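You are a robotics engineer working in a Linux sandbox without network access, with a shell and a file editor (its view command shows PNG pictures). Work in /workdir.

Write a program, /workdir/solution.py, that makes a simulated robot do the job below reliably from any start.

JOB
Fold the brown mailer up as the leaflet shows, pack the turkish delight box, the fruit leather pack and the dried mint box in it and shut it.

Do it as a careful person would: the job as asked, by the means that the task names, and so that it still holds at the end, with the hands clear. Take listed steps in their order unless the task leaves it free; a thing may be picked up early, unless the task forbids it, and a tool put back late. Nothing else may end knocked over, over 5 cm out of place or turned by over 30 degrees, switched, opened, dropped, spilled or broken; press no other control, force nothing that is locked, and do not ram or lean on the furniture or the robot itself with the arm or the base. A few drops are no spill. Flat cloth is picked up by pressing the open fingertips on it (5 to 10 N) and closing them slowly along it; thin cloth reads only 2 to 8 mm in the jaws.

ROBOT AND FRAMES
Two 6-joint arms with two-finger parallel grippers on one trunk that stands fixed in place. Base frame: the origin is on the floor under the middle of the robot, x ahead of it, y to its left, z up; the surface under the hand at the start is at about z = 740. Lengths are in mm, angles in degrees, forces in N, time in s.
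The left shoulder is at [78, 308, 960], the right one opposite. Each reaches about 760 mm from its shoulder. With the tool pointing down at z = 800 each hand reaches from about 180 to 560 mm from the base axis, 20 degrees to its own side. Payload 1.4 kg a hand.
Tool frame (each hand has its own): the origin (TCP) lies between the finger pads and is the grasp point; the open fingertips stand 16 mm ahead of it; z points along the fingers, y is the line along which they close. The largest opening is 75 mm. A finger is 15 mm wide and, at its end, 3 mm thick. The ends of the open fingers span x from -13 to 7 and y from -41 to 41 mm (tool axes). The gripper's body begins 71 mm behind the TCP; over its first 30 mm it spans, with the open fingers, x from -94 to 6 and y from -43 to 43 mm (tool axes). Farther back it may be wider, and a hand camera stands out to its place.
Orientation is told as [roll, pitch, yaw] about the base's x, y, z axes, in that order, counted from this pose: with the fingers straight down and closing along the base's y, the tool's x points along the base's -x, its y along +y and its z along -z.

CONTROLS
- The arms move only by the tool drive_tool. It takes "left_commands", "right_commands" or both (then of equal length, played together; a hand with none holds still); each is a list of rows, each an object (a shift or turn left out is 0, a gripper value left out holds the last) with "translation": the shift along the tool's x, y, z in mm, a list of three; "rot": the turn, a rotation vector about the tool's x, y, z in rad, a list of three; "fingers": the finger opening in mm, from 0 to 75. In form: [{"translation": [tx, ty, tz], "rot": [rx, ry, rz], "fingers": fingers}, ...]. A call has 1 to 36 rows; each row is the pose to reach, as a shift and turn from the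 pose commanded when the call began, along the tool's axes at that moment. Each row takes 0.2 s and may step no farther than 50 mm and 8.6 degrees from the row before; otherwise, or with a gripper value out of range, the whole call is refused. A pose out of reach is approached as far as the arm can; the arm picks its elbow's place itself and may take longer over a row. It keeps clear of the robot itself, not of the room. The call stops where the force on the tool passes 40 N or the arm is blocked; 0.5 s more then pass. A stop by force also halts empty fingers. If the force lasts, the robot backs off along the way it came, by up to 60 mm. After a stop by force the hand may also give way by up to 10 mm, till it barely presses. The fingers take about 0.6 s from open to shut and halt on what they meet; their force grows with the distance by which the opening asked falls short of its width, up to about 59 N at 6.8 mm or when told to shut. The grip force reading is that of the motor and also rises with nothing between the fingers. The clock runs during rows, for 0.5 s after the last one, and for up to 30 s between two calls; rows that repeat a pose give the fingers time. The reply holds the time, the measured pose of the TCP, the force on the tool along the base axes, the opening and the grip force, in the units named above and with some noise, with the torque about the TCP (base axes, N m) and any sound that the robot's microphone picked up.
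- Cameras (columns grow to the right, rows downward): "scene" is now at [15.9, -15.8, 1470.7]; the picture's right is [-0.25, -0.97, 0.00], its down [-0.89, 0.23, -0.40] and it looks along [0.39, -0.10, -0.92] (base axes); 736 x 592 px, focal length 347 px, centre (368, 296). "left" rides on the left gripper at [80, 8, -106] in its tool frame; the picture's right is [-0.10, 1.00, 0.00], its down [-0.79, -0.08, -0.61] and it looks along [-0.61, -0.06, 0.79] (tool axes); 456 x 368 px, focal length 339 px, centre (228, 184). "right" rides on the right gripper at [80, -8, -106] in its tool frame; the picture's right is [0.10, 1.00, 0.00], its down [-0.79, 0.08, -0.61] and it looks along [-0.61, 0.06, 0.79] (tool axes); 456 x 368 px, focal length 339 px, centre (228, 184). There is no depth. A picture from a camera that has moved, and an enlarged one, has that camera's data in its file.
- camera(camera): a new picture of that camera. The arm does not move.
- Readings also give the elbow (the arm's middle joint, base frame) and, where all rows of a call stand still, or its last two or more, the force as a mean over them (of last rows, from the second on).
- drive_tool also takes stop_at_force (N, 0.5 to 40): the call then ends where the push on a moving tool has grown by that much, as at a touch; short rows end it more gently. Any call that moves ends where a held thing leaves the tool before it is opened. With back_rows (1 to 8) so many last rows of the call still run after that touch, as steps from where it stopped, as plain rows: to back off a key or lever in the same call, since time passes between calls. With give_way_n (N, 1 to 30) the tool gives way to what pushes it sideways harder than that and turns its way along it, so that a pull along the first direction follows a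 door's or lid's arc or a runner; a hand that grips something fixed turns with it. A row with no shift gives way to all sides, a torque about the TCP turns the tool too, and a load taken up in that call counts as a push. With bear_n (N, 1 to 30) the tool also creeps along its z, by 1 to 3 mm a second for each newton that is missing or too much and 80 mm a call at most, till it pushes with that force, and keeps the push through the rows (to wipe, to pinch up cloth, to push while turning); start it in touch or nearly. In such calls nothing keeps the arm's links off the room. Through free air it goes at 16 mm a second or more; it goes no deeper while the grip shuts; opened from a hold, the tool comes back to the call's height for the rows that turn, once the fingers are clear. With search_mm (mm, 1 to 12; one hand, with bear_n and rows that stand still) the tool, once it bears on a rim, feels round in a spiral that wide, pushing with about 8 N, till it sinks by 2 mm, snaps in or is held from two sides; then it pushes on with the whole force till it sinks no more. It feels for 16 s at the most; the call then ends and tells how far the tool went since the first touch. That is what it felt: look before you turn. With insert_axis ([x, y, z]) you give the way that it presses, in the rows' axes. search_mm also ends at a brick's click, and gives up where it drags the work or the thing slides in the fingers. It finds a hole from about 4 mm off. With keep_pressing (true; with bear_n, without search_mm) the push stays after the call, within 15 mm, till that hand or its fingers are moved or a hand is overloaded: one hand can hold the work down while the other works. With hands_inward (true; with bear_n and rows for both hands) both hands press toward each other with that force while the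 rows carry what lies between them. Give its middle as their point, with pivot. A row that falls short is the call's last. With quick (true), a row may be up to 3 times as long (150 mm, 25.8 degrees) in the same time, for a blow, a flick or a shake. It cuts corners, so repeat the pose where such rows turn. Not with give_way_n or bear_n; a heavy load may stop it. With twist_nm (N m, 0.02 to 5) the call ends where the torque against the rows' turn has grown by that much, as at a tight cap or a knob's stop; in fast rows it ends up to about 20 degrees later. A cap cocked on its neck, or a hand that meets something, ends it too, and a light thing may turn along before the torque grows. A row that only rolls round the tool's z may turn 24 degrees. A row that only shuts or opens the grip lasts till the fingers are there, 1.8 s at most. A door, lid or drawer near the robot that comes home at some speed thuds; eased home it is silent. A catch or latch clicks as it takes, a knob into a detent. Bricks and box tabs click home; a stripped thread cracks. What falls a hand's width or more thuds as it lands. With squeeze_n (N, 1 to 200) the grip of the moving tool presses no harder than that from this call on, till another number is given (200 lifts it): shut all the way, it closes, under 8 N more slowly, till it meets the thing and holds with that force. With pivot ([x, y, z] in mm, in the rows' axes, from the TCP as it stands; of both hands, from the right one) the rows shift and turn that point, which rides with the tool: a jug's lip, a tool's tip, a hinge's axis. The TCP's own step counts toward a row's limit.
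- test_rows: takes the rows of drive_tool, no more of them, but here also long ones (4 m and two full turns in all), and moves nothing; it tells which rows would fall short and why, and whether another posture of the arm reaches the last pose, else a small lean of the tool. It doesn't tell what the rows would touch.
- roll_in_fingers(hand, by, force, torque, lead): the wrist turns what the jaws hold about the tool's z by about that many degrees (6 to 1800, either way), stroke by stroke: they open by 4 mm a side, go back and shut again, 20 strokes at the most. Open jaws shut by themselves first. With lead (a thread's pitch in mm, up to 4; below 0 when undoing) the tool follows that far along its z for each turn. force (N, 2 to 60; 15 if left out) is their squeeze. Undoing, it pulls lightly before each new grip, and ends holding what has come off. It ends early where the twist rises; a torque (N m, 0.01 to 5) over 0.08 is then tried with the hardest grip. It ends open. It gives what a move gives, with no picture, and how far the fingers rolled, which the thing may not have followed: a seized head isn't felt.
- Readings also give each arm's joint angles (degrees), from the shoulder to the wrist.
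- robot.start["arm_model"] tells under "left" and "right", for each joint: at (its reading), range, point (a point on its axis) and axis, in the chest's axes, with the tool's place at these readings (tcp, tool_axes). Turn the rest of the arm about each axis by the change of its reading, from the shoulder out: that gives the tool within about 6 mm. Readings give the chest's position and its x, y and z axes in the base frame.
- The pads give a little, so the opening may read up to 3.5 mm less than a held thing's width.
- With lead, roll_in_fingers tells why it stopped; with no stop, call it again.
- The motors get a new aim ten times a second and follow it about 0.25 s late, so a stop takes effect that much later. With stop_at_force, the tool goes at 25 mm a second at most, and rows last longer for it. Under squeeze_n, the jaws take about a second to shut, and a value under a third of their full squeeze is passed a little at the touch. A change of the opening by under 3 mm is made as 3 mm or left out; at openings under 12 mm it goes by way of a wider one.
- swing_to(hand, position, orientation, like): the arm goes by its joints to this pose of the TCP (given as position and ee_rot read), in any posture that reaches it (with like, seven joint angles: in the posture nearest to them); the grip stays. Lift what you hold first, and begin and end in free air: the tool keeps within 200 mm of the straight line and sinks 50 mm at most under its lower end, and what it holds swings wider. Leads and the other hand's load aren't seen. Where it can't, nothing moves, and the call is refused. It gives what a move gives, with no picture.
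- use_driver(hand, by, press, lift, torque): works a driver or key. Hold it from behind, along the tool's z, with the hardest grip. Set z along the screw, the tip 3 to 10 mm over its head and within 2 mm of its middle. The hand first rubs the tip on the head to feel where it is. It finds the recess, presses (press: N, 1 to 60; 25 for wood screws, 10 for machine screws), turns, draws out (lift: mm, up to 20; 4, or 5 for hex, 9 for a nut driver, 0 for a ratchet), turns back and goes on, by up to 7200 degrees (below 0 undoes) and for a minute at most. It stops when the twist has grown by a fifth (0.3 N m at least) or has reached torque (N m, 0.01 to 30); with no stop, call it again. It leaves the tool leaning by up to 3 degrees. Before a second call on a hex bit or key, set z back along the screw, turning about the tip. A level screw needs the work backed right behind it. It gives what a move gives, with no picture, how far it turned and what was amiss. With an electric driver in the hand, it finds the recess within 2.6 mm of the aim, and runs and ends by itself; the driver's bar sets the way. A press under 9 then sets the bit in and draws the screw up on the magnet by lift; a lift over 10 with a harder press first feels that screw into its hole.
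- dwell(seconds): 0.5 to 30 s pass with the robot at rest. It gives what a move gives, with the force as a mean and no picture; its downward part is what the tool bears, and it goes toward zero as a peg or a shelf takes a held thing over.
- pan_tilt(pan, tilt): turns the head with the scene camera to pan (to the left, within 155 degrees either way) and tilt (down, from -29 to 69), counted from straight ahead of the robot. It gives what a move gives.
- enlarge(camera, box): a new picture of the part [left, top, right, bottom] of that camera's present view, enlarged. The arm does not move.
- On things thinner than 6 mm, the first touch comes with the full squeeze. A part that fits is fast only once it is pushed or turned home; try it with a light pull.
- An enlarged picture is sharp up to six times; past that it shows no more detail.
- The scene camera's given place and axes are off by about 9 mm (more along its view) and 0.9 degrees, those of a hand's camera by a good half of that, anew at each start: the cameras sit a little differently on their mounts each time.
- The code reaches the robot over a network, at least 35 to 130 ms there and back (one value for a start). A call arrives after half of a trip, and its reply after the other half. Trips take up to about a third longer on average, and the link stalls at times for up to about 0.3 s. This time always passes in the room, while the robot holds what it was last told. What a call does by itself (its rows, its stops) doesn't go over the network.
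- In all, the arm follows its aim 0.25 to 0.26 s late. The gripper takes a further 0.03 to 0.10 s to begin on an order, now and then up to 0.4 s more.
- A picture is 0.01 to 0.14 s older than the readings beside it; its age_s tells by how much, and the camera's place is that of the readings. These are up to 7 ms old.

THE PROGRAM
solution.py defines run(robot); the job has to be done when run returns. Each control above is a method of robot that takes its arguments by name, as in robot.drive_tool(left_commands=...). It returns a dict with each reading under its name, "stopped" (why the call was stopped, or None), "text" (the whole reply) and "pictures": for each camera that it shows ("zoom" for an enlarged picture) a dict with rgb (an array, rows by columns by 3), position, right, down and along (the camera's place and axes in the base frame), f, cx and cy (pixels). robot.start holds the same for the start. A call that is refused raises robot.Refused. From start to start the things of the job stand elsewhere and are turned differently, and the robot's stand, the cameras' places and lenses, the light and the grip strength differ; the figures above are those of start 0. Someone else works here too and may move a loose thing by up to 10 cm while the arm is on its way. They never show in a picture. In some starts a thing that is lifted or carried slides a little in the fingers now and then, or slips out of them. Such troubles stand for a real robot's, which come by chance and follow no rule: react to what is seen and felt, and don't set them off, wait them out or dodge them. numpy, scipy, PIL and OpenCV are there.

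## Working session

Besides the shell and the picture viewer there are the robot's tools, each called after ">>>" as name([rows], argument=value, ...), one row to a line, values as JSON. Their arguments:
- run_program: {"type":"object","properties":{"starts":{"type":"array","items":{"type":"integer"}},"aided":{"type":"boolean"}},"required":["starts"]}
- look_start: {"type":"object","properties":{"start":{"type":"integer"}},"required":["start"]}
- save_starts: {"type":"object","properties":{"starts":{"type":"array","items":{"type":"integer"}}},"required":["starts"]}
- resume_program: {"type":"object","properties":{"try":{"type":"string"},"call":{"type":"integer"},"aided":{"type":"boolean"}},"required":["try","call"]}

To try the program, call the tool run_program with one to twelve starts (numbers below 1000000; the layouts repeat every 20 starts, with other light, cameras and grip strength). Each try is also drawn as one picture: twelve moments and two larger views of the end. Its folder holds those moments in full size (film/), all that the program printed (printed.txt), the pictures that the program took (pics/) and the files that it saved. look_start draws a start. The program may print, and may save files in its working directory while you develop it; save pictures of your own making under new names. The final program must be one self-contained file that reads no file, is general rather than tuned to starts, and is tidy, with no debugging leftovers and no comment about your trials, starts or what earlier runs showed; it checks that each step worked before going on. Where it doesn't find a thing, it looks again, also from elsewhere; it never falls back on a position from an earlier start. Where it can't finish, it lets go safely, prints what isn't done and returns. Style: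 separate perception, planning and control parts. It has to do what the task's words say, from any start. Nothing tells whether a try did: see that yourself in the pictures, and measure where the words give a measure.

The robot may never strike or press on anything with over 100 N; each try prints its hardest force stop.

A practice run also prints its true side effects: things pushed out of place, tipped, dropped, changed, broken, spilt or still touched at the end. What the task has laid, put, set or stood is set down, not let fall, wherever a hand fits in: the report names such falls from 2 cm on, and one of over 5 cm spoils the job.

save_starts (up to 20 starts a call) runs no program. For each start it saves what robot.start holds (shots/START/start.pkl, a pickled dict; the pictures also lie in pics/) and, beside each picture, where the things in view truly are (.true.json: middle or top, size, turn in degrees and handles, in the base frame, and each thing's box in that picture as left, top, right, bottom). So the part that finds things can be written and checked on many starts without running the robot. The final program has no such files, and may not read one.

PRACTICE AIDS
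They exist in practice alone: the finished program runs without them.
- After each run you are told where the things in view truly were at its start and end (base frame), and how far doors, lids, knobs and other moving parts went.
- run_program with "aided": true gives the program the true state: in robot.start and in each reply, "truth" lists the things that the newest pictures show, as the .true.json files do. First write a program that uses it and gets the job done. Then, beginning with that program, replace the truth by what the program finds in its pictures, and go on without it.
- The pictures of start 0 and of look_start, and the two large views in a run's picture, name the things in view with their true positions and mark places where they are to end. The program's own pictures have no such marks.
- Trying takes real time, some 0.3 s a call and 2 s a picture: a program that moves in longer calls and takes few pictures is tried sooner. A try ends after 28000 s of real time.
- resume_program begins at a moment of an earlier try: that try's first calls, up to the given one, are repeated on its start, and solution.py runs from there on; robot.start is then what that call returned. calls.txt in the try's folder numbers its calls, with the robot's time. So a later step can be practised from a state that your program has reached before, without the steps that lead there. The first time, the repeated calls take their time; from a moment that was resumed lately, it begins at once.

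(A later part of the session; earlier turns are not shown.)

```bash
cd /workdir; cat src/b_mailer.py src/c_control.py
```

```text
# ================================================================ the mailer

CARD = 3.
Panel = namedtuple('Panel', 'parent hinge out outline')


def _panels():
    """The blank laid flat: u to the right, v toward the lid. Each panel turns up about its hinge."""
    def mirrored(half):
        return half + [(-u, v) for u, v in half[::-1]]
    table = {
        'base': (None, (0, 0), (0, 0), mirrored([(93.4, -56.5), (93.4, 56.5)])),
        'front wall': ('base', (0, -56.5), (0, -1), mirrored([(90, -56.5), (90, -121.5)])),
        'back wall': ('base', (0, 56.5), (0, 1), mirrored([(90, 56.5), (90, 121.5)])),
        'lid': ('back wall', (0, 121.5), (0, 1), mirrored([(81.7, 121.5), (81.7, 231.8)])),
        'tuck flap': ('lid', (0, 231.8), (0, 1), mirrored([(77.2, 231.8), (77.2, 271), (71.5, 285), (57, 291)]))}
    ear = [(90, 120), (118, 117.6), (142.2, 103.8), (142.2, 63.5), (138.4, 59.6), (90, 59.5)]
    wing = [(81.7, 124.4), (90, 125.6), (99.6, 129.7), (110, 136.8), (118.7, 145.6), (127.5, 156.8), (137, 170.3),
            (137, 205), (81.7, 224.4)]
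    for hand, s in SIDE.items():
        for name, parent, hinge, outline in (
                (' front ear', 'front wall', 90, [(u, -v) for u, v in ear]),
                (' back ear', 'back wall', 90, ear),
                (' lid wing', 'lid', 81.7, wing),
                (' outer wall', 'base', 93.4, [(93.4, -58), (158.3, -58), (158.3, 58), (93.4, 58)]),
                (' wall top', hand + ' outer wall', 158.3, [(158.3, -56), (165.2, -56), (165.2, 56), (158.3, 56)]),
                (' inner wall', hand + ' wall top', 165.2, [(165.2, -54), (227.5, -50.7), (227.5, 50.7), (165.2, 54)])):
            table[hand + name] = (parent, (s * hinge, 0), (s, 0), [(s * u, v) for u, v in outline])
    return {name: Panel(parent, vec(*hinge, 0), vec(*out, 0), np.array([(u, v, 0) for u, v in outline], float))
            for name, (parent, hinge, out, outline) in table.items()}


PANELS = _panels()


def side_angles(hand, outer, top, inner):
    return {hand + ' outer wall': outer, hand + ' wall top': top, hand + ' inner wall': inner}


def sprung_back(angle):
    """Where a crease comes to rest after it was held at this angle for some seconds."""
    return .635 * (angle - 12)


class Mailer:
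    """Where the middle of the base lies, how it is turned, and how far each crease is bent."""

    def __init__(self, x, y, yaw, angles=None, lift=0.):
        self.origin, self.yaw, self.angles = vec(x, y, TABLE + lift), yaw, dict(angles or {})
        self.axes = turn(UP, yaw)
        self._places = {'base': (self.axes, self.origin + CARD / 2 * UP)}

    @property
    def pose(self):
        return vec(*self.origin[:2], self.yaw)

    def angle(self, name):
        return self.angles.get(name, 0.)

    def bent(self, angles):
        return Mailer(*self.pose, {**self.angles, **angles}, self.origin[2] - TABLE)

    def put(self, pose, lift=0.):
        return Mailer(*pose, self.angles, lift)

    def towards(self, other, count):
        """States that lead evenly from this one to another."""
        return [Mailer(*(self.pose + t * (other.pose - self.pose)),
                       {name: self.angle(name) + t * (other.angle(name) - self.angle(name)) for name in PANELS})
                for t in np.arange(1, count + 1) / count]

    def distance(self, other):
        """How far the corners of the base lie from those of another state."""
        return np.linalg.norm(self.origin - other.origin) + 110 * np.radians(abs(wrapped(self.yaw - other.yaw)))

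    def place(self, name):
        """Rotation and shift that take a flat panel, with z counted from its middle layer, to its present place."""
        if name not in self._places:
            panel = PANELS[name]
            rot, shift = self.place(panel.parent)
            fold = turn(cross(panel.out, UP), self.angle(name))
            self._places[name] = rot @ fold, shift + rot @ (panel.hinge - fold @ panel.hinge)
        return self._places[name]

    def on(self, name, points):
        rot, shift = self.place(name)
        return np.asarray(points, float) @ rot.T + shift

    def at(self, u, v, z):
        return self.origin + self.axes @ vec(u, v, z)

    def local(self, points):
        return (np.asarray(points) - self.origin) @ self.axes

    def tool(self, along, camera_side):
        return self.axes @ tool_axes(along, camera_side)

    def way(self, place, rot=None, grip=None, force=(0, 0, 0), point=(0, 0, 0)):
        return Way(self.at(*place), rot, grip, self.axes @ vec(*force), point)


# =================================================================== control

UPPER_ARM, FOREARM, WRIST_LINK, ELBOW_BEND = 264., 252.2, 74., 13.76
TIP = vec(0, 0, 16)                                    # from the TCP, in tool axes
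WRIST = vec(-44.1, 0, -182.3)                          # from the tip, as are the next two
PALM = vec(6, 0, -87)
HULL = np.array([(x, y, z) for x, z in ((-94, -87), (-94, -110), (6, -87)) for y in (-43, 43)]
                + [(98, 0, -118), (-75, 0, -210), (-10, 0, -210), (0, 0, 0)], float)
POINTING_DOWN = np.diag([-1., 1., -1.])
JOINT_RANGE = np.array([[-148, 173], [-88, 118], [24, 175], [-88, 88], [2, 178], [-118, 118]], float)
JOINT_STIFFNESS = vec(80, 80, 80, 11, 11, 11)          # N m / rad
JOINT_FRICTION = vec(.3, .65, .45, .4, .4, .1)         # degrees by which a motor trails its command
JOINT_PLAY = vec(.16, 0, 0, .06, .03, 0)               # degrees by which a link trails its motor
LONGEST_LEAD = 80                                      # mm that the command may run ahead of the tool


class Linkage:
    """The geometry of one arm. Its errors are those of the six joints' zeros and of the shoulder's place."""

    def __init__(self, hand, errors=np.zeros(9)):
        self.hand, self.zero = hand, errors[:6]
        self.shoulder = vec(60, -300 * SIDE[hand], 960) + errors[6:9]

    def inverse(self, tip, rot):
        """The motor angles for a pose, or None out of reach."""
        s, z = SIDE[self.hand], rot[:, 2]
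        wrist = tip + rot @ WRIST - self.shoulder
        swing = np.degrees(np.arctan2(wrist[1], wrist[0]))
        out, across = vec(cos(swing), sin(swing), 0), vec(-sin(swing), cos(swing), 0)
        link = unit(z - (z @ across) * across)
        joint = wrist - WRIST_LINK * link
        r, h = joint @ out - 20, joint[2]
        d = np.hypot(r, h)
        if not UPPER_ARM - FOREARM < d < UPPER_ARM + FOREARM:
            return None
        lift = 90 - np.degrees(np.arctan2(h, r) + np.arccos((UPPER_ARM ** 2 + d * d - FOREARM ** 2) / (2 * UPPER_ARM * d)))
        elbow = 180 + ELBOW_BEND - np.degrees(np.arccos((UPPER_ARM ** 2 + FOREARM ** 2 - d * d) / (2 * UPPER_ARM * FOREARM)))
        pitch = 180 - np.degrees(np.arctan2(link @ out, -link[2])) - lift - elbow
        yaw = 90 - s * np.degrees(np.arctan2(z @ across, z @ link))
        x = cross(across, link)
        roll = s * np.degrees(np.arctan2(rot[:, 0] @ cross(z, x), rot[:, 0] @ x))
        return vec(s * swing, lift, elbow, pitch, yaw, roll) - self.zero

    def forward(self, angles, point=(0, 0, 0)):
        """The tip, the tool's orientation, and the Jacobian (m / rad) of a point of the tool."""
        s, q = SIDE[self.hand], angles + self.zero
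        out, across = vec(cos(s * q[0]), sin(s * q[0]), 0), vec(-sin(s * q[0]), cos(s * q[0]), 0)

        def link(deg):
            return sin(deg) * out + cos(deg) * UP
        lift = self.shoulder + 20 * out
        elbow = lift + UPPER_ARM * link(q[1])
        pitch = elbow + FOREARM * link(q[1] + q[2] - ELBOW_BEND)
        last = link(q[1] + q[2] + q[3])
        wrist = pitch + WRIST_LINK * last
        z = cos(s * (90 - q[4])) * last + sin(s * (90 - q[4])) * across
        unrolled = cross(across, last)
        x = cos(s * q[5]) * unrolled + sin(s * q[5]) * cross(z, unrolled)
        rot = np.column_stack([x, cross(z, x), z])
        tip = wrist - rot @ WRIST
        axes = (self.shoulder, s * UP), (lift, across), (elbow, across), (pitch, across), (wrist, s * unrolled), (wrist, s * z)
        return tip, rot, np.column_stack([cross(axis, tip + rot @ point - on) / 1000 for on, axis in axes])

    def margin(self, tip, rot):
        """How far the joints stay from their limits."""
        q = self.inverse(tip, rot)
        return -90. if q is None else min((q - JOINT_RANGE[:, 0]).min(), (JOINT_RANGE[:, 1] - q).min())

    def solve(self, way):
        """The motor angles for a way, with the tool leaned outward or inward as little as is needed to get there."""
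        across = cross(way.tip - self.shoulder, UP)
        for lean in sorted(np.arange(-30, 60, .5), key=abs):
            rot = turn(across, lean) @ way.rot
            if self.margin(way.tip, rot) >= 3:
                return self.inverse(way.tip, rot)
        raise Failure('%s is out of reach of the %s hand' % (np.round(way.tip), self.hand))


class Arms:
    """Moves the tips along paths, aiming off by what friction, sag and the wanted force bend the soft joints."""

    def __init__(self, robot):
        self.robot, self.reading, self.sounds = robot, robot.start, ''
        self.nominal = {hand: Linkage(hand) for hand in HANDS}
        self.linkage = dict(self.nominal)
        self.trim = {hand: np.zeros(6) for hand in HANDS}
        self.drift = {hand: np.zeros(6) for hand in HANDS}
        self.command = {hand: self.told_pose(hand) for hand in HANDS}
        self.goal = {hand: Way(*self.pose(hand), self.width(hand), np.zeros(3), np.zeros(3)) for hand in HANDS}

    def told_pose(self, hand):
        rot = Rotation.from_euler('xyz', self.reading[hand + '_ee_rot'], degrees=True).as_matrix() @ POINTING_DOWN
        return np.array(self.reading[hand + '_position']) + rot @ TIP, rot

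    def motors(self, hand):
        angles = self.nominal[hand].inverse(*self.told_pose(hand))
        return np.delete(self.reading[hand + '_joint angles'], 2) if angles is None else angles

    def joints(self, hand):
        return self.motors(hand) - JOINT_PLAY * self.drift[hand] / JOINT_FRICTION

    def pose(self, hand):
        return self.linkage[hand].forward(self.joints(hand))[:2]

    def width(self, hand):
        return float(np.clip(self.reading[hand + '_gripper_width'], 0, 75))

    def recalibrate(self, hand, errors):
        angles = self.linkage[hand].solve(self.goal[hand])
        self.linkage[hand] = Linkage(hand, errors)
        tip, rot, _ = self.linkage[hand].forward(angles)
        self.goal[hand] = self.goal[hand]._replace(tip=tip, rot=rot)

    def settle(self, hand):
        """In free air: from now on aim off by as much as the hand has come to rest off its goal."""
        self.trim[hand] = np.clip(self.trim[hand] + self.linkage[hand].solve(self.goal[hand]) - self.joints(hand), -3, 3)

    def wait(self, seconds):
        self.reading = self.robot.dwell(seconds=seconds)
        self.sounds += ' '.join(re.findall('heard:.*', self.reading['text']))

    def swing(self, hand, *ways, start=None):
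        """A path through these ways along which the joints turn evenly and the hand does not dip."""
        def lowest(tip, rot):
            return (tip + HULL @ rot.T)[:, 2].min()
        path, a, linkage = [], start or self.goal[hand], self.linkage[hand]
        for b in ways:
            q0, q1 = linkage.solve(a), linkage.solve(b)
            floor = min(lowest(a.tip, a.rot), lowest(b.tip, b.rot))
            count = int(np.abs(q1 - q0).max() / 10) + 1
            for t in np.arange(1, count) / count:
                tip, rot, _ = linkage.forward(q0 + t * (q1 - q0))
                path.append(Way(tip + max(0, floor - lowest(tip, rot)) * UP, rot, b.grip))
            path.append(b)
            a = b
        return path

    def move(self, paths, step=35, rest=0, **options):
        """Play {hand: [Way, ...]} at up to step mm a row, then rest for so many rows."""
        steps = {hand: self._steps(hand, path, step) for hand, path in paths.items()}
        count = max(len(s) for s in steps.values()) + rest
        steps = {hand: s + s[-1:] * (count - len(s)) for hand, s in steps.items()}
        self.sounds = ''
        for _ in range(6):
            steps = self._play(steps, options)
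            if not steps:
                return
            if 'left the tool' not in self.reading['stopped']:
                break
        for hand in HANDS:
            self.goal[hand] = Way(*self.pose(hand), self.goal[hand].grip, np.zeros(3), np.zeros(3))
        raise Failure(self.reading['stopped'])

    def _steps(self, hand, path, step):
        steps, a = [], self.goal[hand]
        for b in path:
            b = Way(vec(*b.tip), a.rot if b.rot is None else b.rot, a.grip if b.grip is None else b.grip, vec(*b.force), vec(*b.point))
            twist = spin_of(a.rot.T @ b.rot)
            count = int(np.ceil(max(1, np.linalg.norm(b.tip - a.tip) / step, np.linalg.norm(b.force - a.force) / (1 + step / 6),
                                    np.linalg.norm(twist) / min(7, 2 + step / 3), abs(b.grip - a.grip) / 25)))
            for t in np.arange(1, count + 1) / count:
                steps.append(Way(a.tip + t * (b.tip - a.tip), a.rot @ spin(t * twist), a.grip + t * (b.grip - a.grip),
                                 a.force + t * (b.force - a.force), a.point + t * (b.point - a.point)))
            a = b
        return steps

    def _aims(self, hand, steps):
        """For each row: the pose to command, the way that it serves, and the allowance for friction."""
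        linkage = self.linkage[hand]
        aims, drift, before, (tip0, rot0) = [], self.drift[hand], linkage.solve(self.goal[hand]), self.command[hand]
        for way in steps:
            q = linkage.solve(way)
            drift = np.clip(drift + 3 * (q - before), -JOINT_FRICTION, JOINT_FRICTION)
            before = q
            jacobian = linkage.forward(q, way.point)[2]
            bend = jacobian.T @ way.force / JOINT_STIFFNESS
            bend = np.degrees(bend) * min(1, LONGEST_LEAD / (1000 * np.linalg.norm(jacobian @ bend) + 1e-6))
            q = q + drift * (1 + JOINT_PLAY / JOINT_FRICTION) + self.trim[hand] + bend
            tip, rot, _ = self.nominal[hand].forward(np.clip(q, JOINT_RANGE[:, 0] - [0, 0, 6, 0, 0, 0], JOINT_RANGE[:, 1]))
            twist = spin_of(rot0.T @ rot)
            count = int(np.ceil(max(1, np.linalg.norm(tip - tip0) / 46, np.linalg.norm(twist) / 8.3)))
            aims += [(tip0 + t * (tip - tip0), rot0 @ spin(t * twist), way, drift) for t in np.arange(1, count + 1) / count]
            tip0, rot0 = tip, rot
        return aims

    def _play(self, steps, options):
        """Drive through the steps. After a stop, return those that are left, for both hands."""
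        aims = {hand: self._aims(hand, s) for hand, s in steps.items()}
        count = max(len(a) for a in aims.values())
        aims = {hand: a + a[-1:] * (count - len(a)) for hand, a in aims.items()}
        for first in range(0, count, 36):
            rows = {}
            for hand, a in aims.items():
                tip0, rot0 = self.command[hand]
                rows[hand + '_commands'] = [
                    {'translation': (rot0.T @ (tip - rot @ TIP - tip0) + TIP).tolist(),
                     'rot': np.radians(spin_of(rot0.T @ rot)).tolist(), 'fingers': float(np.clip(way.grip, 0, 75))}
                    for tip, rot, way, _ in a[first:first + 36]]
            self.reading = self.robot.drive_tool(**rows, **options)
            self.sounds += ' '.join(re.findall('heard:.*', self.reading['text']))
            stop = re.search(r'row (\d+)', self.reading['stopped'] or '')
            last = min(count, first + (int(stop[1]) if stop else 36)) - 1
            for hand, a in aims.items():
                tip, rot, self.goal[hand], self.drift[hand] = a[last]
                self.command[hand] = tip, rot
            if self.reading['stopped']:
                self.command = {hand: self.told_pose(hand) for hand in HANDS}
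                return {hand: [a[2] for a in aims[hand][last:]] if hand in aims else [self.goal[hand]] for hand in HANDS}
        return None
```

```bash
cd /workdir; cat dev/p_fit.py
```

```text
# ---------------------------------------------------------------- perception

class View:
    """A picture and the camera that took it."""

    def __init__(self, picture):
        self.rgb = np.asarray(picture['rgb'], np.float32)
        self.place = np.array(picture['position'], float)
        self.axes = Rotation.from_matrix(np.column_stack([picture[k] for k in ('right', 'down', 'along')])).as_matrix()
        self.f, self.centre = picture['f'], vec(picture['cx'], picture['cy']) - .5
        self.light = np.log(self.rgb.mean(2) + 12)
        smooth = np.log(cv2.GaussianBlur(self.rgb, (0, 0), 1.5) + 3)
        self.warmth = smooth[..., 0] - smooth[..., 2]
        self.greenness = smooth[..., 1] - (smooth[..., 0] + smooth[..., 2]) / 2
        tan = (self.warmth > .3) & (np.abs(self.greenness - .05) < .08) & (self.light > 4.5)
        self.tan = np.percentile(self.warmth[tan], 30) if tan.any() else .5
        dark = self.light < (np.median(self.light[tan]) if tan.any() else 5) - .8
        grey = self.warmth < self.tan + np.where(dark, .15, -.22)
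        grey = cv2.morphologyEx(grey.astype(np.uint8), cv2.MORPH_OPEN, np.ones((5, 5)))
        self.clear = cv2.distanceTransform(np.pad(1 - grey, 1), cv2.DIST_L2, 3)[1:-1, 1:-1]

    def moved(self, rot, shift):
        """The same picture from a camera that is turned about the origin and then shifted."""
        view = copy.copy(self)
        view.place, view.axes = rot @ self.place + shift, rot @ self.axes
        return view

    def project(self, points):
        local = (np.asarray(points) - self.place) @ self.axes
        return self.centre + self.f * local[..., :2] / np.maximum(local[..., 2:], 1)

    def ray(self, pixels):
        flat = (np.asarray(pixels, float) - self.centre) / self.f
        return np.concatenate([flat, np.ones_like(flat[..., :1])], -1) @ self.axes.T

    def at_height(self, pixels, z):
        ray = self.ray(pixels)
        return self.place + ray * ((z - self.place[2]) / ray[..., 2:])


def sample(image, pixels):
    pixels = np.asarray(pixels, np.float32)
    flat = pixels.reshape(-1, pixels.shape[-2], 2)
    return cv2.remap(image, flat, None, cv2.INTER_LINEAR, borderMode=cv2.BORDER_REPLICATE).reshape(pixels.shape[:-1] + image.shape[2:])


def inside(outline, points):
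    """How far points lie inside a convex outline."""
    along = np.roll(outline, -1, 0)[:, :2] - outline[:, :2]
    normal = np.column_stack([-along[:, 1], along[:, 0]]) / np.linalg.norm(along, axis=1)[:, None]
    normal *= np.sign(normal[0] @ (outline.mean(0) - outline[0])[:2])
    return (points[..., :2] @ normal.T - (outline[:, :2] * normal).sum(1)).min(-1)


def _rims(spacing=5):
    """Points along the cut edges and creases of the blank: panel, place, direction, outward direction, is a crease."""
    rims = []
    for index, (name, panel) in enumerate(PANELS.items()):
        children = [p for p in PANELS.values() if p.parent == name]
        for a, b in zip(panel.outline, np.roll(panel.outline, -1, 0)):
            out = np.cross(unit(b - a), UP)
            out *= np.sign(out @ (a - panel.outline.mean(0)))
            n = max(1, int(np.linalg.norm(b - a) / spacing))
            for point in a + np.outer(np.arange(.5, n) / n, b - a):
                if not any(inside(child.outline, point + out) > 0 for child in children):
                    rims.append((index, point, unit(b - a), out, out @ panel.out < -.999))
    return [np.array(column) for column in zip(*rims)]


RIM_PANEL, RIM_POINT, RIM_ALONG, RIM_OUT, RIM_CREASE = _rims()


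class Outline:
    """The edges of the mailer that a camera would see, and how well the picture bears them out."""

    def __init__(self, view, box, margin=3):
        places = [box.place(name) for name in PANELS]
        rot = np.array([r for r, _ in places])[RIM_PANEL]
        middle = np.einsum('nij,nj->ni', rot, RIM_POINT) + np.array([s for _, s in places])[RIM_PANEL]
        pixels = view.project(middle)
        along = view.project(middle + np.einsum('nij,nj->ni', rot, RIM_ALONG)) - pixels
        length = np.linalg.norm(along, axis=1)
        normal = along[:, ::-1] * [1, -1] / length[:, None]
        across = ((view.project(middle + np.einsum('nij,nj->ni', rot, RIM_OUT)) - pixels) * normal).sum(1)
        normal *= np.where(across < 0, -1, 1)[:, None]
        face = np.sign(((view.project(middle + rot[:, :, 2]) - pixels) * normal).sum(1))
        towards = np.sign(((view.place - middle) * rot[:, :, 2]).sum(1))
        scale = view.f / np.linalg.norm(middle - view.place, axis=1)

        def card_depth(px):
            ray, nearest = view.ray(px), np.full(len(px), np.inf)
            for (r, shift), panel in zip(places, PANELS.values()):
                start, way = (view.place - shift) @ r, ray @ r
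                depth = -start[2] / np.where(np.abs(way[:, 2]) < 1e-6, 1e-6, way[:, 2])
                nearest = np.where(inside(panel.outline, start + way * depth[:, None]) > 0, np.minimum(nearest, depth), nearest)
            return nearest
        depth = (middle - view.place) @ view.axes[:, 2]
        seen = (card_depth(pixels) > depth - 6) & (length > .35 * scale) & (sample(view.clear, pixels) > margin)
        on_table = np.isinf(card_depth(pixels + normal * 4 * scale[:, None]))
        self.keep = np.flatnonzero(seen)
        self.on_table, self.normal, self.scale = on_table[seen], normal[seen], scale[seen]
        self.panel, self.crease = RIM_PANEL[seen], RIM_CREASE[seen]
        bend = np.abs([box.angle(name) for name in PANELS])[self.panel]
        self.groove = self.crease & (bend < 25)
        self.points = RIM_POINT[seen] + np.outer(np.where(on_table, face, towards * RIM_CREASE)[seen] * CARD / 2, UP)

    def pixels(self, view, box):
        places = [box.place(name) for name in PANELS]
        rot, shift = (np.array(part)[self.panel] for part in zip(*places))
        return view.project(np.einsum('nij,nj->ni', rot, self.points) + shift)

    def strength(self, view, pixels, blur):
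        """From 0 to 1 for each edge point, for any number of proposed places of them."""
        light = cv2.GaussianBlur(view.light, (0, 0), blur)
        slope = np.dstack([cv2.Sobel(light, cv2.CV_32F, 1, 0), cv2.Sobel(light, cv2.CV_32F, 0, 1)]) * (blur / 8)
        slope[view.clear < 2 * blur] = 0
        slope = sample(slope, pixels)
        across = (slope * self.normal).sum(-1)
        along = np.abs((slope * self.normal[:, ::-1] * [1, -1]).sum(-1))
        step = np.maximum(np.where(self.on_table, across, np.abs(across)) - along, 0)
        aside = self.normal * (2 * blur + 3 * self.scale[:, None])
        groove = np.minimum(sample(light, pixels + aside), sample(light, pixels - aside)) - sample(light, pixels)
        step = np.where(self.groove, np.maximum(groove, 0) * (slope != 0).any(-1) * .7, step)
        return step / (step + .03)

    def offsets(self, view, pixels, reach):
        """How far along its normal each edge is found in the picture, and how clearly."""
        steps = np.arange(-reach - 8, reach + 8.1, .5)
        tangent = self.normal[:, ::-1] * [1, -1] * self.scale[:, None]
        line = pixels[:, None] + steps[:, None] * self.normal[:, None]
        profile = np.mean([sample(view.light, line + t * tangent[:, None]) for t in (-2, -1, 0, 1, 2)], 0)
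        step = gaussian_filter1d(profile, 2, order=1) * 4
        groove = gaussian_filter1d(profile, max(2., 3.5 * np.median(self.scale)), order=2) * (3.5 * np.median(self.scale)) ** 2 * 3
        dark = gaussian_filter1d(profile, 2.5, order=2) * 6
        response = np.where(self.groove[:, None], groove, np.where(self.on_table[:, None], step, np.maximum(np.abs(step), 1.5 * dark)))
        response = np.where((np.abs(steps) <= reach) & (sample(view.clear, line) > 4), response, 0)
        best = (response * (1 - .5 * (steps / reach) ** 2)).argmax(1)
        peak = np.maximum(response[np.arange(len(best)), best], 0)
        return steps[best], peak / (peak + .05) * (np.abs(steps[best]) < reach - .4)


def linearised(scene, x, which):
    """The outline for these parameters, its pixels, and their change with each of the named parameters."""
    view, box = scene(x)
    outline = Outline(view, box)
    pixels = outline.pixels(view, box)
    return view, outline, pixels, np.array([(outline.pixels(*scene(x + .1 * np.eye(len(x))[i])) - pixels) / .1 for i in which])


def search(scene, x, spans, blur):
    """The best parameters on a grid round x; scene(x) gives a view and a mailer."""
    which = np.flatnonzero(spans)
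    view, outline, pixels, change = linearised(scene, x, which)
    if len(pixels) < 20:
        return x, 0.
    speed = np.sqrt((change ** 2).sum(2).mean(1))
    grid = np.stack(np.meshgrid(*[np.linspace(-s, s, 2 * int(s * v / (1.3 * blur)) + 3) for s, v in zip(np.asarray(spans)[which], speed)]), -1).reshape(-1, len(which))
    scores = np.concatenate([outline.strength(view, pixels + np.tensordot(part, change, 1), blur).mean(1)
                             for part in np.array_split(grid, len(grid) // 8000 + 1)])
    best = x.copy()
    best[which] += grid[scores.argmax()]
    return best, scores.max()


def polish(scene, x, prior, spread, reaches=(9, 6, 4, 3)):
    """Least squares on the edges found near the outline, held to the prior by its spread. Also gives the information matrix."""
    which = np.flatnonzero(spread)
    x, firmness = x.copy(), np.diag(np.asarray(spread, float)[which] ** -2)
    information = firmness
    for reach in reaches:
        view, outline, pixels, change = linearised(scene, x, which)
        if len(pixels) < 10:
            break
        offset, weight = outline.offsets(view, pixels, reach)
        jacobian, move = (change * outline.normal).sum(2).T, np.zeros(len(which))
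        for _ in range(5):
            w = weight ** 2 / (1 + ((offset - jacobian @ move) / (reach / 4)) ** 2) ** 2 / 4
            information = jacobian.T @ (w[:, None] * jacobian) + firmness
            move = np.linalg.solve(information, jacobian.T @ (w * offset) + firmness @ (prior - x)[which])
        x[which] += move
    return x, information


def fingertips(views):
    """The pixels of both finger ends in pictures that one hand's camera took with the same opening."""
    bright = np.max([view.rgb[..., 0] - .5 * view.rgb[..., 2] for view in views], 0)
    ends = []
    for left, right in ((60, 228), (228, 396)):
        part = cv2.resize(cv2.GaussianBlur(bright[90:240, left:right], (0, 0), .7), None, fx=4, fy=4, interpolation=cv2.INTER_CUBIC)
        dark = part < (np.percentile(part, 4) + np.percentile(part, 50)) / 2
        _, labels, stats, _ = cv2.connectedComponentsWithStats(dark.astype(np.uint8))
        rows, columns = np.nonzero(labels == 1 + stats[1:, cv2.CC_STAT_AREA].argmax())
        top = rows.min() + np.argmax(np.bincount(rows - rows.min()) >= 18)
        ends.append(((columns[(rows >= top) & (rows < top + 8)].mean() - 1.5) / 4 + left, (top - 2) / 4 + 90))
    return np.array(ends)
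```

```bash
cd /workdir; grep -n "^def \|^class " dev/f_fold.py; cat dev/d_aid.py; cat mk.sh; cat z.sh
```

```text
1:def lean(M,hand,side=0,back=0,camera='out'):
5:def hold(A,M,hand,u,v,rot,force=14):
8:def padway(M,rot,grip,out):
12:def lift_edge(A,M,h,hinge,out,length,rot,deg=44,push=5,across=1.3,grip=40):
23:def drag(A,D,M,G,force=7):
34:def pincer(A,M,h,edge,out,rot,deg=45,squeeze=10,press=25,D=None):
57:def swing(A,M,h,H,out,rot,until,holder=None,down=28,squeeze=4,limit=20,stride=9,D=None):
70:def grasp_pose(M,g):
73:def scoop(A,M,g,tau,depth,D=None,gap=46,clear=8,angles=None):
86:def let_go(A,g,M,rest,gap=30):
89:def release(A,h,gap=30,off=None):
91:def carry(A,g,states,down=5,step=20):
93:def between(M,N,n=8):
95:def held(A,h):
97:def grab(A,M,g,gap=34,down=3):
101:def away(A,h,M,z=150):
103:def raised(M,z): return Mailer(M.origin+z*UP,M.yaw,M.angles)
104:def both(A,gs,states,downs,step=20):
106:def overfold(A,M,g,to,force,squeeze,hold=5,D=None):
114:def chain(h,t1,t2): return {h+' outer wall':t1,h+' wall top':t2,h+' inner wall':t2}
115:def park(A,h,M):
118:def anchor(A,M,h,u,slant):
120:def front_ear(A,D,M,h,to=143):
124:def back_ear(A,D,M,an,h,to=120):
131:def side_wall(A,D,M,an,h,t1=86,t2=60):
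139:def upright(M,h,out=0,back=0):
141:def press_flat(A,D,M,h,u0,v,high,inner,low,side,down,hold=5):
147:def outer_wall(A,D,M,an,h,v=-25):
158:def pin(A,M,h,u,v,R,force=6):
162:def back_wall(A,D,M,to=86):
170:def straddle(M,h,t1,r,tilt,grip,force=(0,0,0),back=28,v=0,off=0):
174:def roll_over(A,D,M,h):
184:def outer_wall2(A,D,M,h,v=-25,lift=45):
195:def soft(A,paths,**k):
200:def roll_over(A,D,M,h,t):
208:def latch(A,D,M,h):
220:def chain(h,t1,t3): return {h+' outer wall':t1,h+' wall top':2+.1*t3,h+' inner wall':t3}
221:def raise_side(A,D,M,g):
229:def roll_over(A,D,M,h,t):
238:def roll_over(A,D,M,h,t):
247:def item_grasp(h,c,yaw):
257:def pack(A,D,M,name,floor,h='left'):
267:def pack(A,D,M,name,floor,h='left'):
279:def fold_flap(A,D,M,h='left'):
286:def wing_way(M,h,du,dv,grip,z=128,el=35,force=(0,0,0)):
290:def fold_wings(A,D,M,hands):
295:def leave_wing(A,M,h):
297:def crease_flap(A,D,M,h='left',lid=-60,to=143):
306:def wing_way(M,h,du,dv,grip,v=180,el=35,force=(0,0,0)):
310:def fold_wings(A,D,M,hands):
315:def leave_wing(A,M,h):
317:def fold_wings(A,D,M,hands):
322:def wing_way(M,h,du,front,rear,v=178,el=35,force=(0,0,0)):
326:def fold_wings(A,D,M):
338:def flap_way(M,h,dl,front,rear,side=30,force=(0,0,0)):
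342:def flatten_flap(A,D,M,h='left'):
351:def corner_way(M,h,lid,flap,d=36,lift=0,wider=0,push=0,u=0,side=20):
357:def close_lid(A,D,M,h='left'):
364:def fold_wings(A,D,M):
381:def close_lid(A,D,M,h='left'):
392:def close_lid(A,D,M,h='left'):
404:def crease_flap(A,D,M,h='left',lid=-60,to=143):
412:def crease_wings(A,D,M):
419:def tuck_wings(A,D,M,to=56,bent=100):
429:def stand_by(A,M,*hands):
435:def tuck_wings(A,D,M,to=56,bent=99):
447:def crease_flap(A,D,M,h='left',lid=-35,to=116):
455:def corner_way(M,h,lid,flap,dl=28,df=38,lift=0,wider=0,f=0,u=5,side=20):
460:def close_lid(A,D,M,h='left'):
472:def corner_way(M,h,lid,flap,dl=30,df=38,lift=0,wider=0,f=0,u=5,side=25,most=10):
479:def fold_wing(A,D,M,h,to=120,down=12):
491:def close_lid(A,D,M,h='left'):
503:def close_lid(A,D,M,h='left'):
import pickle
np.set_printoptions(precision=1, suppress=True, linewidth=200)
class Frame(Mailer):
    def __init__(s,x,y,yaw,angles=None):
        super().__init__((x,y,740),yaw,angles); s.R=s.axes; s.o=s.origin; s.P=s.at; s.inv=s.local
SHORT={'front wall':'F','back wall':'B','lid':'lid','tuck flap':'tuck'}
class Aid:
    def __init__(s,robot,arms):
        s.robot=robot; s.arms=arms; s.T={}; s.cam=None; s.note(robot.start)
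    show=staticmethod(lambda n: True)
    def note(s,r):
        s.new={t['name']:t for t in r.get('truth',[])}; s.T.update(s.new)
        if 'scene' in r.get('pictures',{}): s.cam=r['pictures']['scene']
    def frame(s):
        if 'brown mailer' not in s.T: s.note(s.robot.camera(camera='scene'))
        t=s.T['brown mailer']; return Frame(t['centre'][0],t['centre'][1],t['yaw'],{n[13:]:t['now'] for n,t in s.T.items() if 'now' in t})
    def look(s,tag='',P=(0,20,50),half=120,hands=HANDS):
        if s.cam is None: s.note(s.robot.camera(camera='scene'))
        c=s.cam; M=s.frame(); d=M.P(*P)-c['position']; z=d@c['along']; x=c['cx']+c['f']*(d@c['right'])/z; y=c['cy']+c['f']*(d@c['down'])/z
        x=np.clip(x,half,736-half); y=np.clip(y,half*.8,592-half*.8)
        s.note(s.robot.enlarge(camera='scene',box=[int(x-half),int(y-half*.8),int(x+half),int(y+half*.8)])); M=s.frame()
        A={SHORT.get(n[13:],"".join(w[0] for w in n[13:].split())):round(t["now"]) for n,t in sorted(s.new.items()) if "now" in t and abs(t["now"])>0.6 and s.show(n)}
        m=s.T['brown mailer']
        print(f"[{tag}]",' '.join(f'{k}={v}' for k,v in A.items()),'|',m['centre'],m['yaw'],m['tilt'],'|',*[f"{h[0]}:{M.inv(s.arms.tip(h))} e{M.R.T@(s.arms.tip(h)-s.arms.goal[h].tip)} w{s.arms.width(h)} F{M.R.T@s.arms.push(h)}" for h in hands])
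        return M
    def side(s,h): s.robot.enlarge(camera=h,box=[100,100,380,324])
import base64
class DevArms(Arms):
    """keeps its state by time so that a resumed try knows the commanded pose"""
    def __init__(s,robot):
        super().__init__(robot); s.log={}
        t=robot.start['time_s']
        if t>0:
            k=(tuple(robot.start['left_position']),tuple(robot.start['right_position']))
            L=pickle.loads(base64.b64decode(STATES)); j=min(L,key=lambda j:abs(j[0]-t)+np.abs(np.array(j[1:])-k).sum())
            s.aim,g,s.drift,s.extra=L[j]; s.goal={h:Way(*w) for h,w in g.items()}; print('state',j[0],t,np.abs(np.array(j[1:])-k).max().round(2))
    extra=None
    def after(s,ends):
        r=s.reading
        s.log[(round(r['time_s'],1),tuple(r['left_position']),tuple(r['right_position']))]=(dict(s.aim),{h:tuple(w) for h,w in s.goal.items()},dict(s.drift),s.extra)
        pickle.dump(s.log,open('states.pkl','wb'))
        super().after(ends)
#!/bin/bash
# mk.sh file [try number, call] : builds solution.py, with the arm state of that moment
cd /workdir; cat dev/c_control.py dev/b_model.py dev/d_aid.py dev/f_fold.py "$1" > solution.py
if [ -n "$2" ]; then python3 - "$2" "$3" >> solution.py <<'P'
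import sys,glob,pickle,base64
d=glob.glob(f'/workdir/runs/{sys.argv[1]}_*')[0]
t=float([l.split()[1] for l in open(d+'/calls.txt') if l.split()[0]==sys.argv[2]][0])
L=pickle.load(open(d+'/states.pkl','rb')); j=max((k for k in L if k[0]<=t+.06),key=lambda k:k[0])
print('STATES=',base64.b64encode(pickle.dumps({j:L[j]})))
P
fi
python3 -m py_compile solution.py
#!/bin/bash
# z.sh [run number] [cols] [scale] [sed selection]
d=$(ls -d runs/${1:-}* | tail -1)
python3 dev/mont.py tmp/a.png ${2:-3} ${3:-0.6} $(ls $d/pics/*zoom.png | sed -n "${4:-p}")
```

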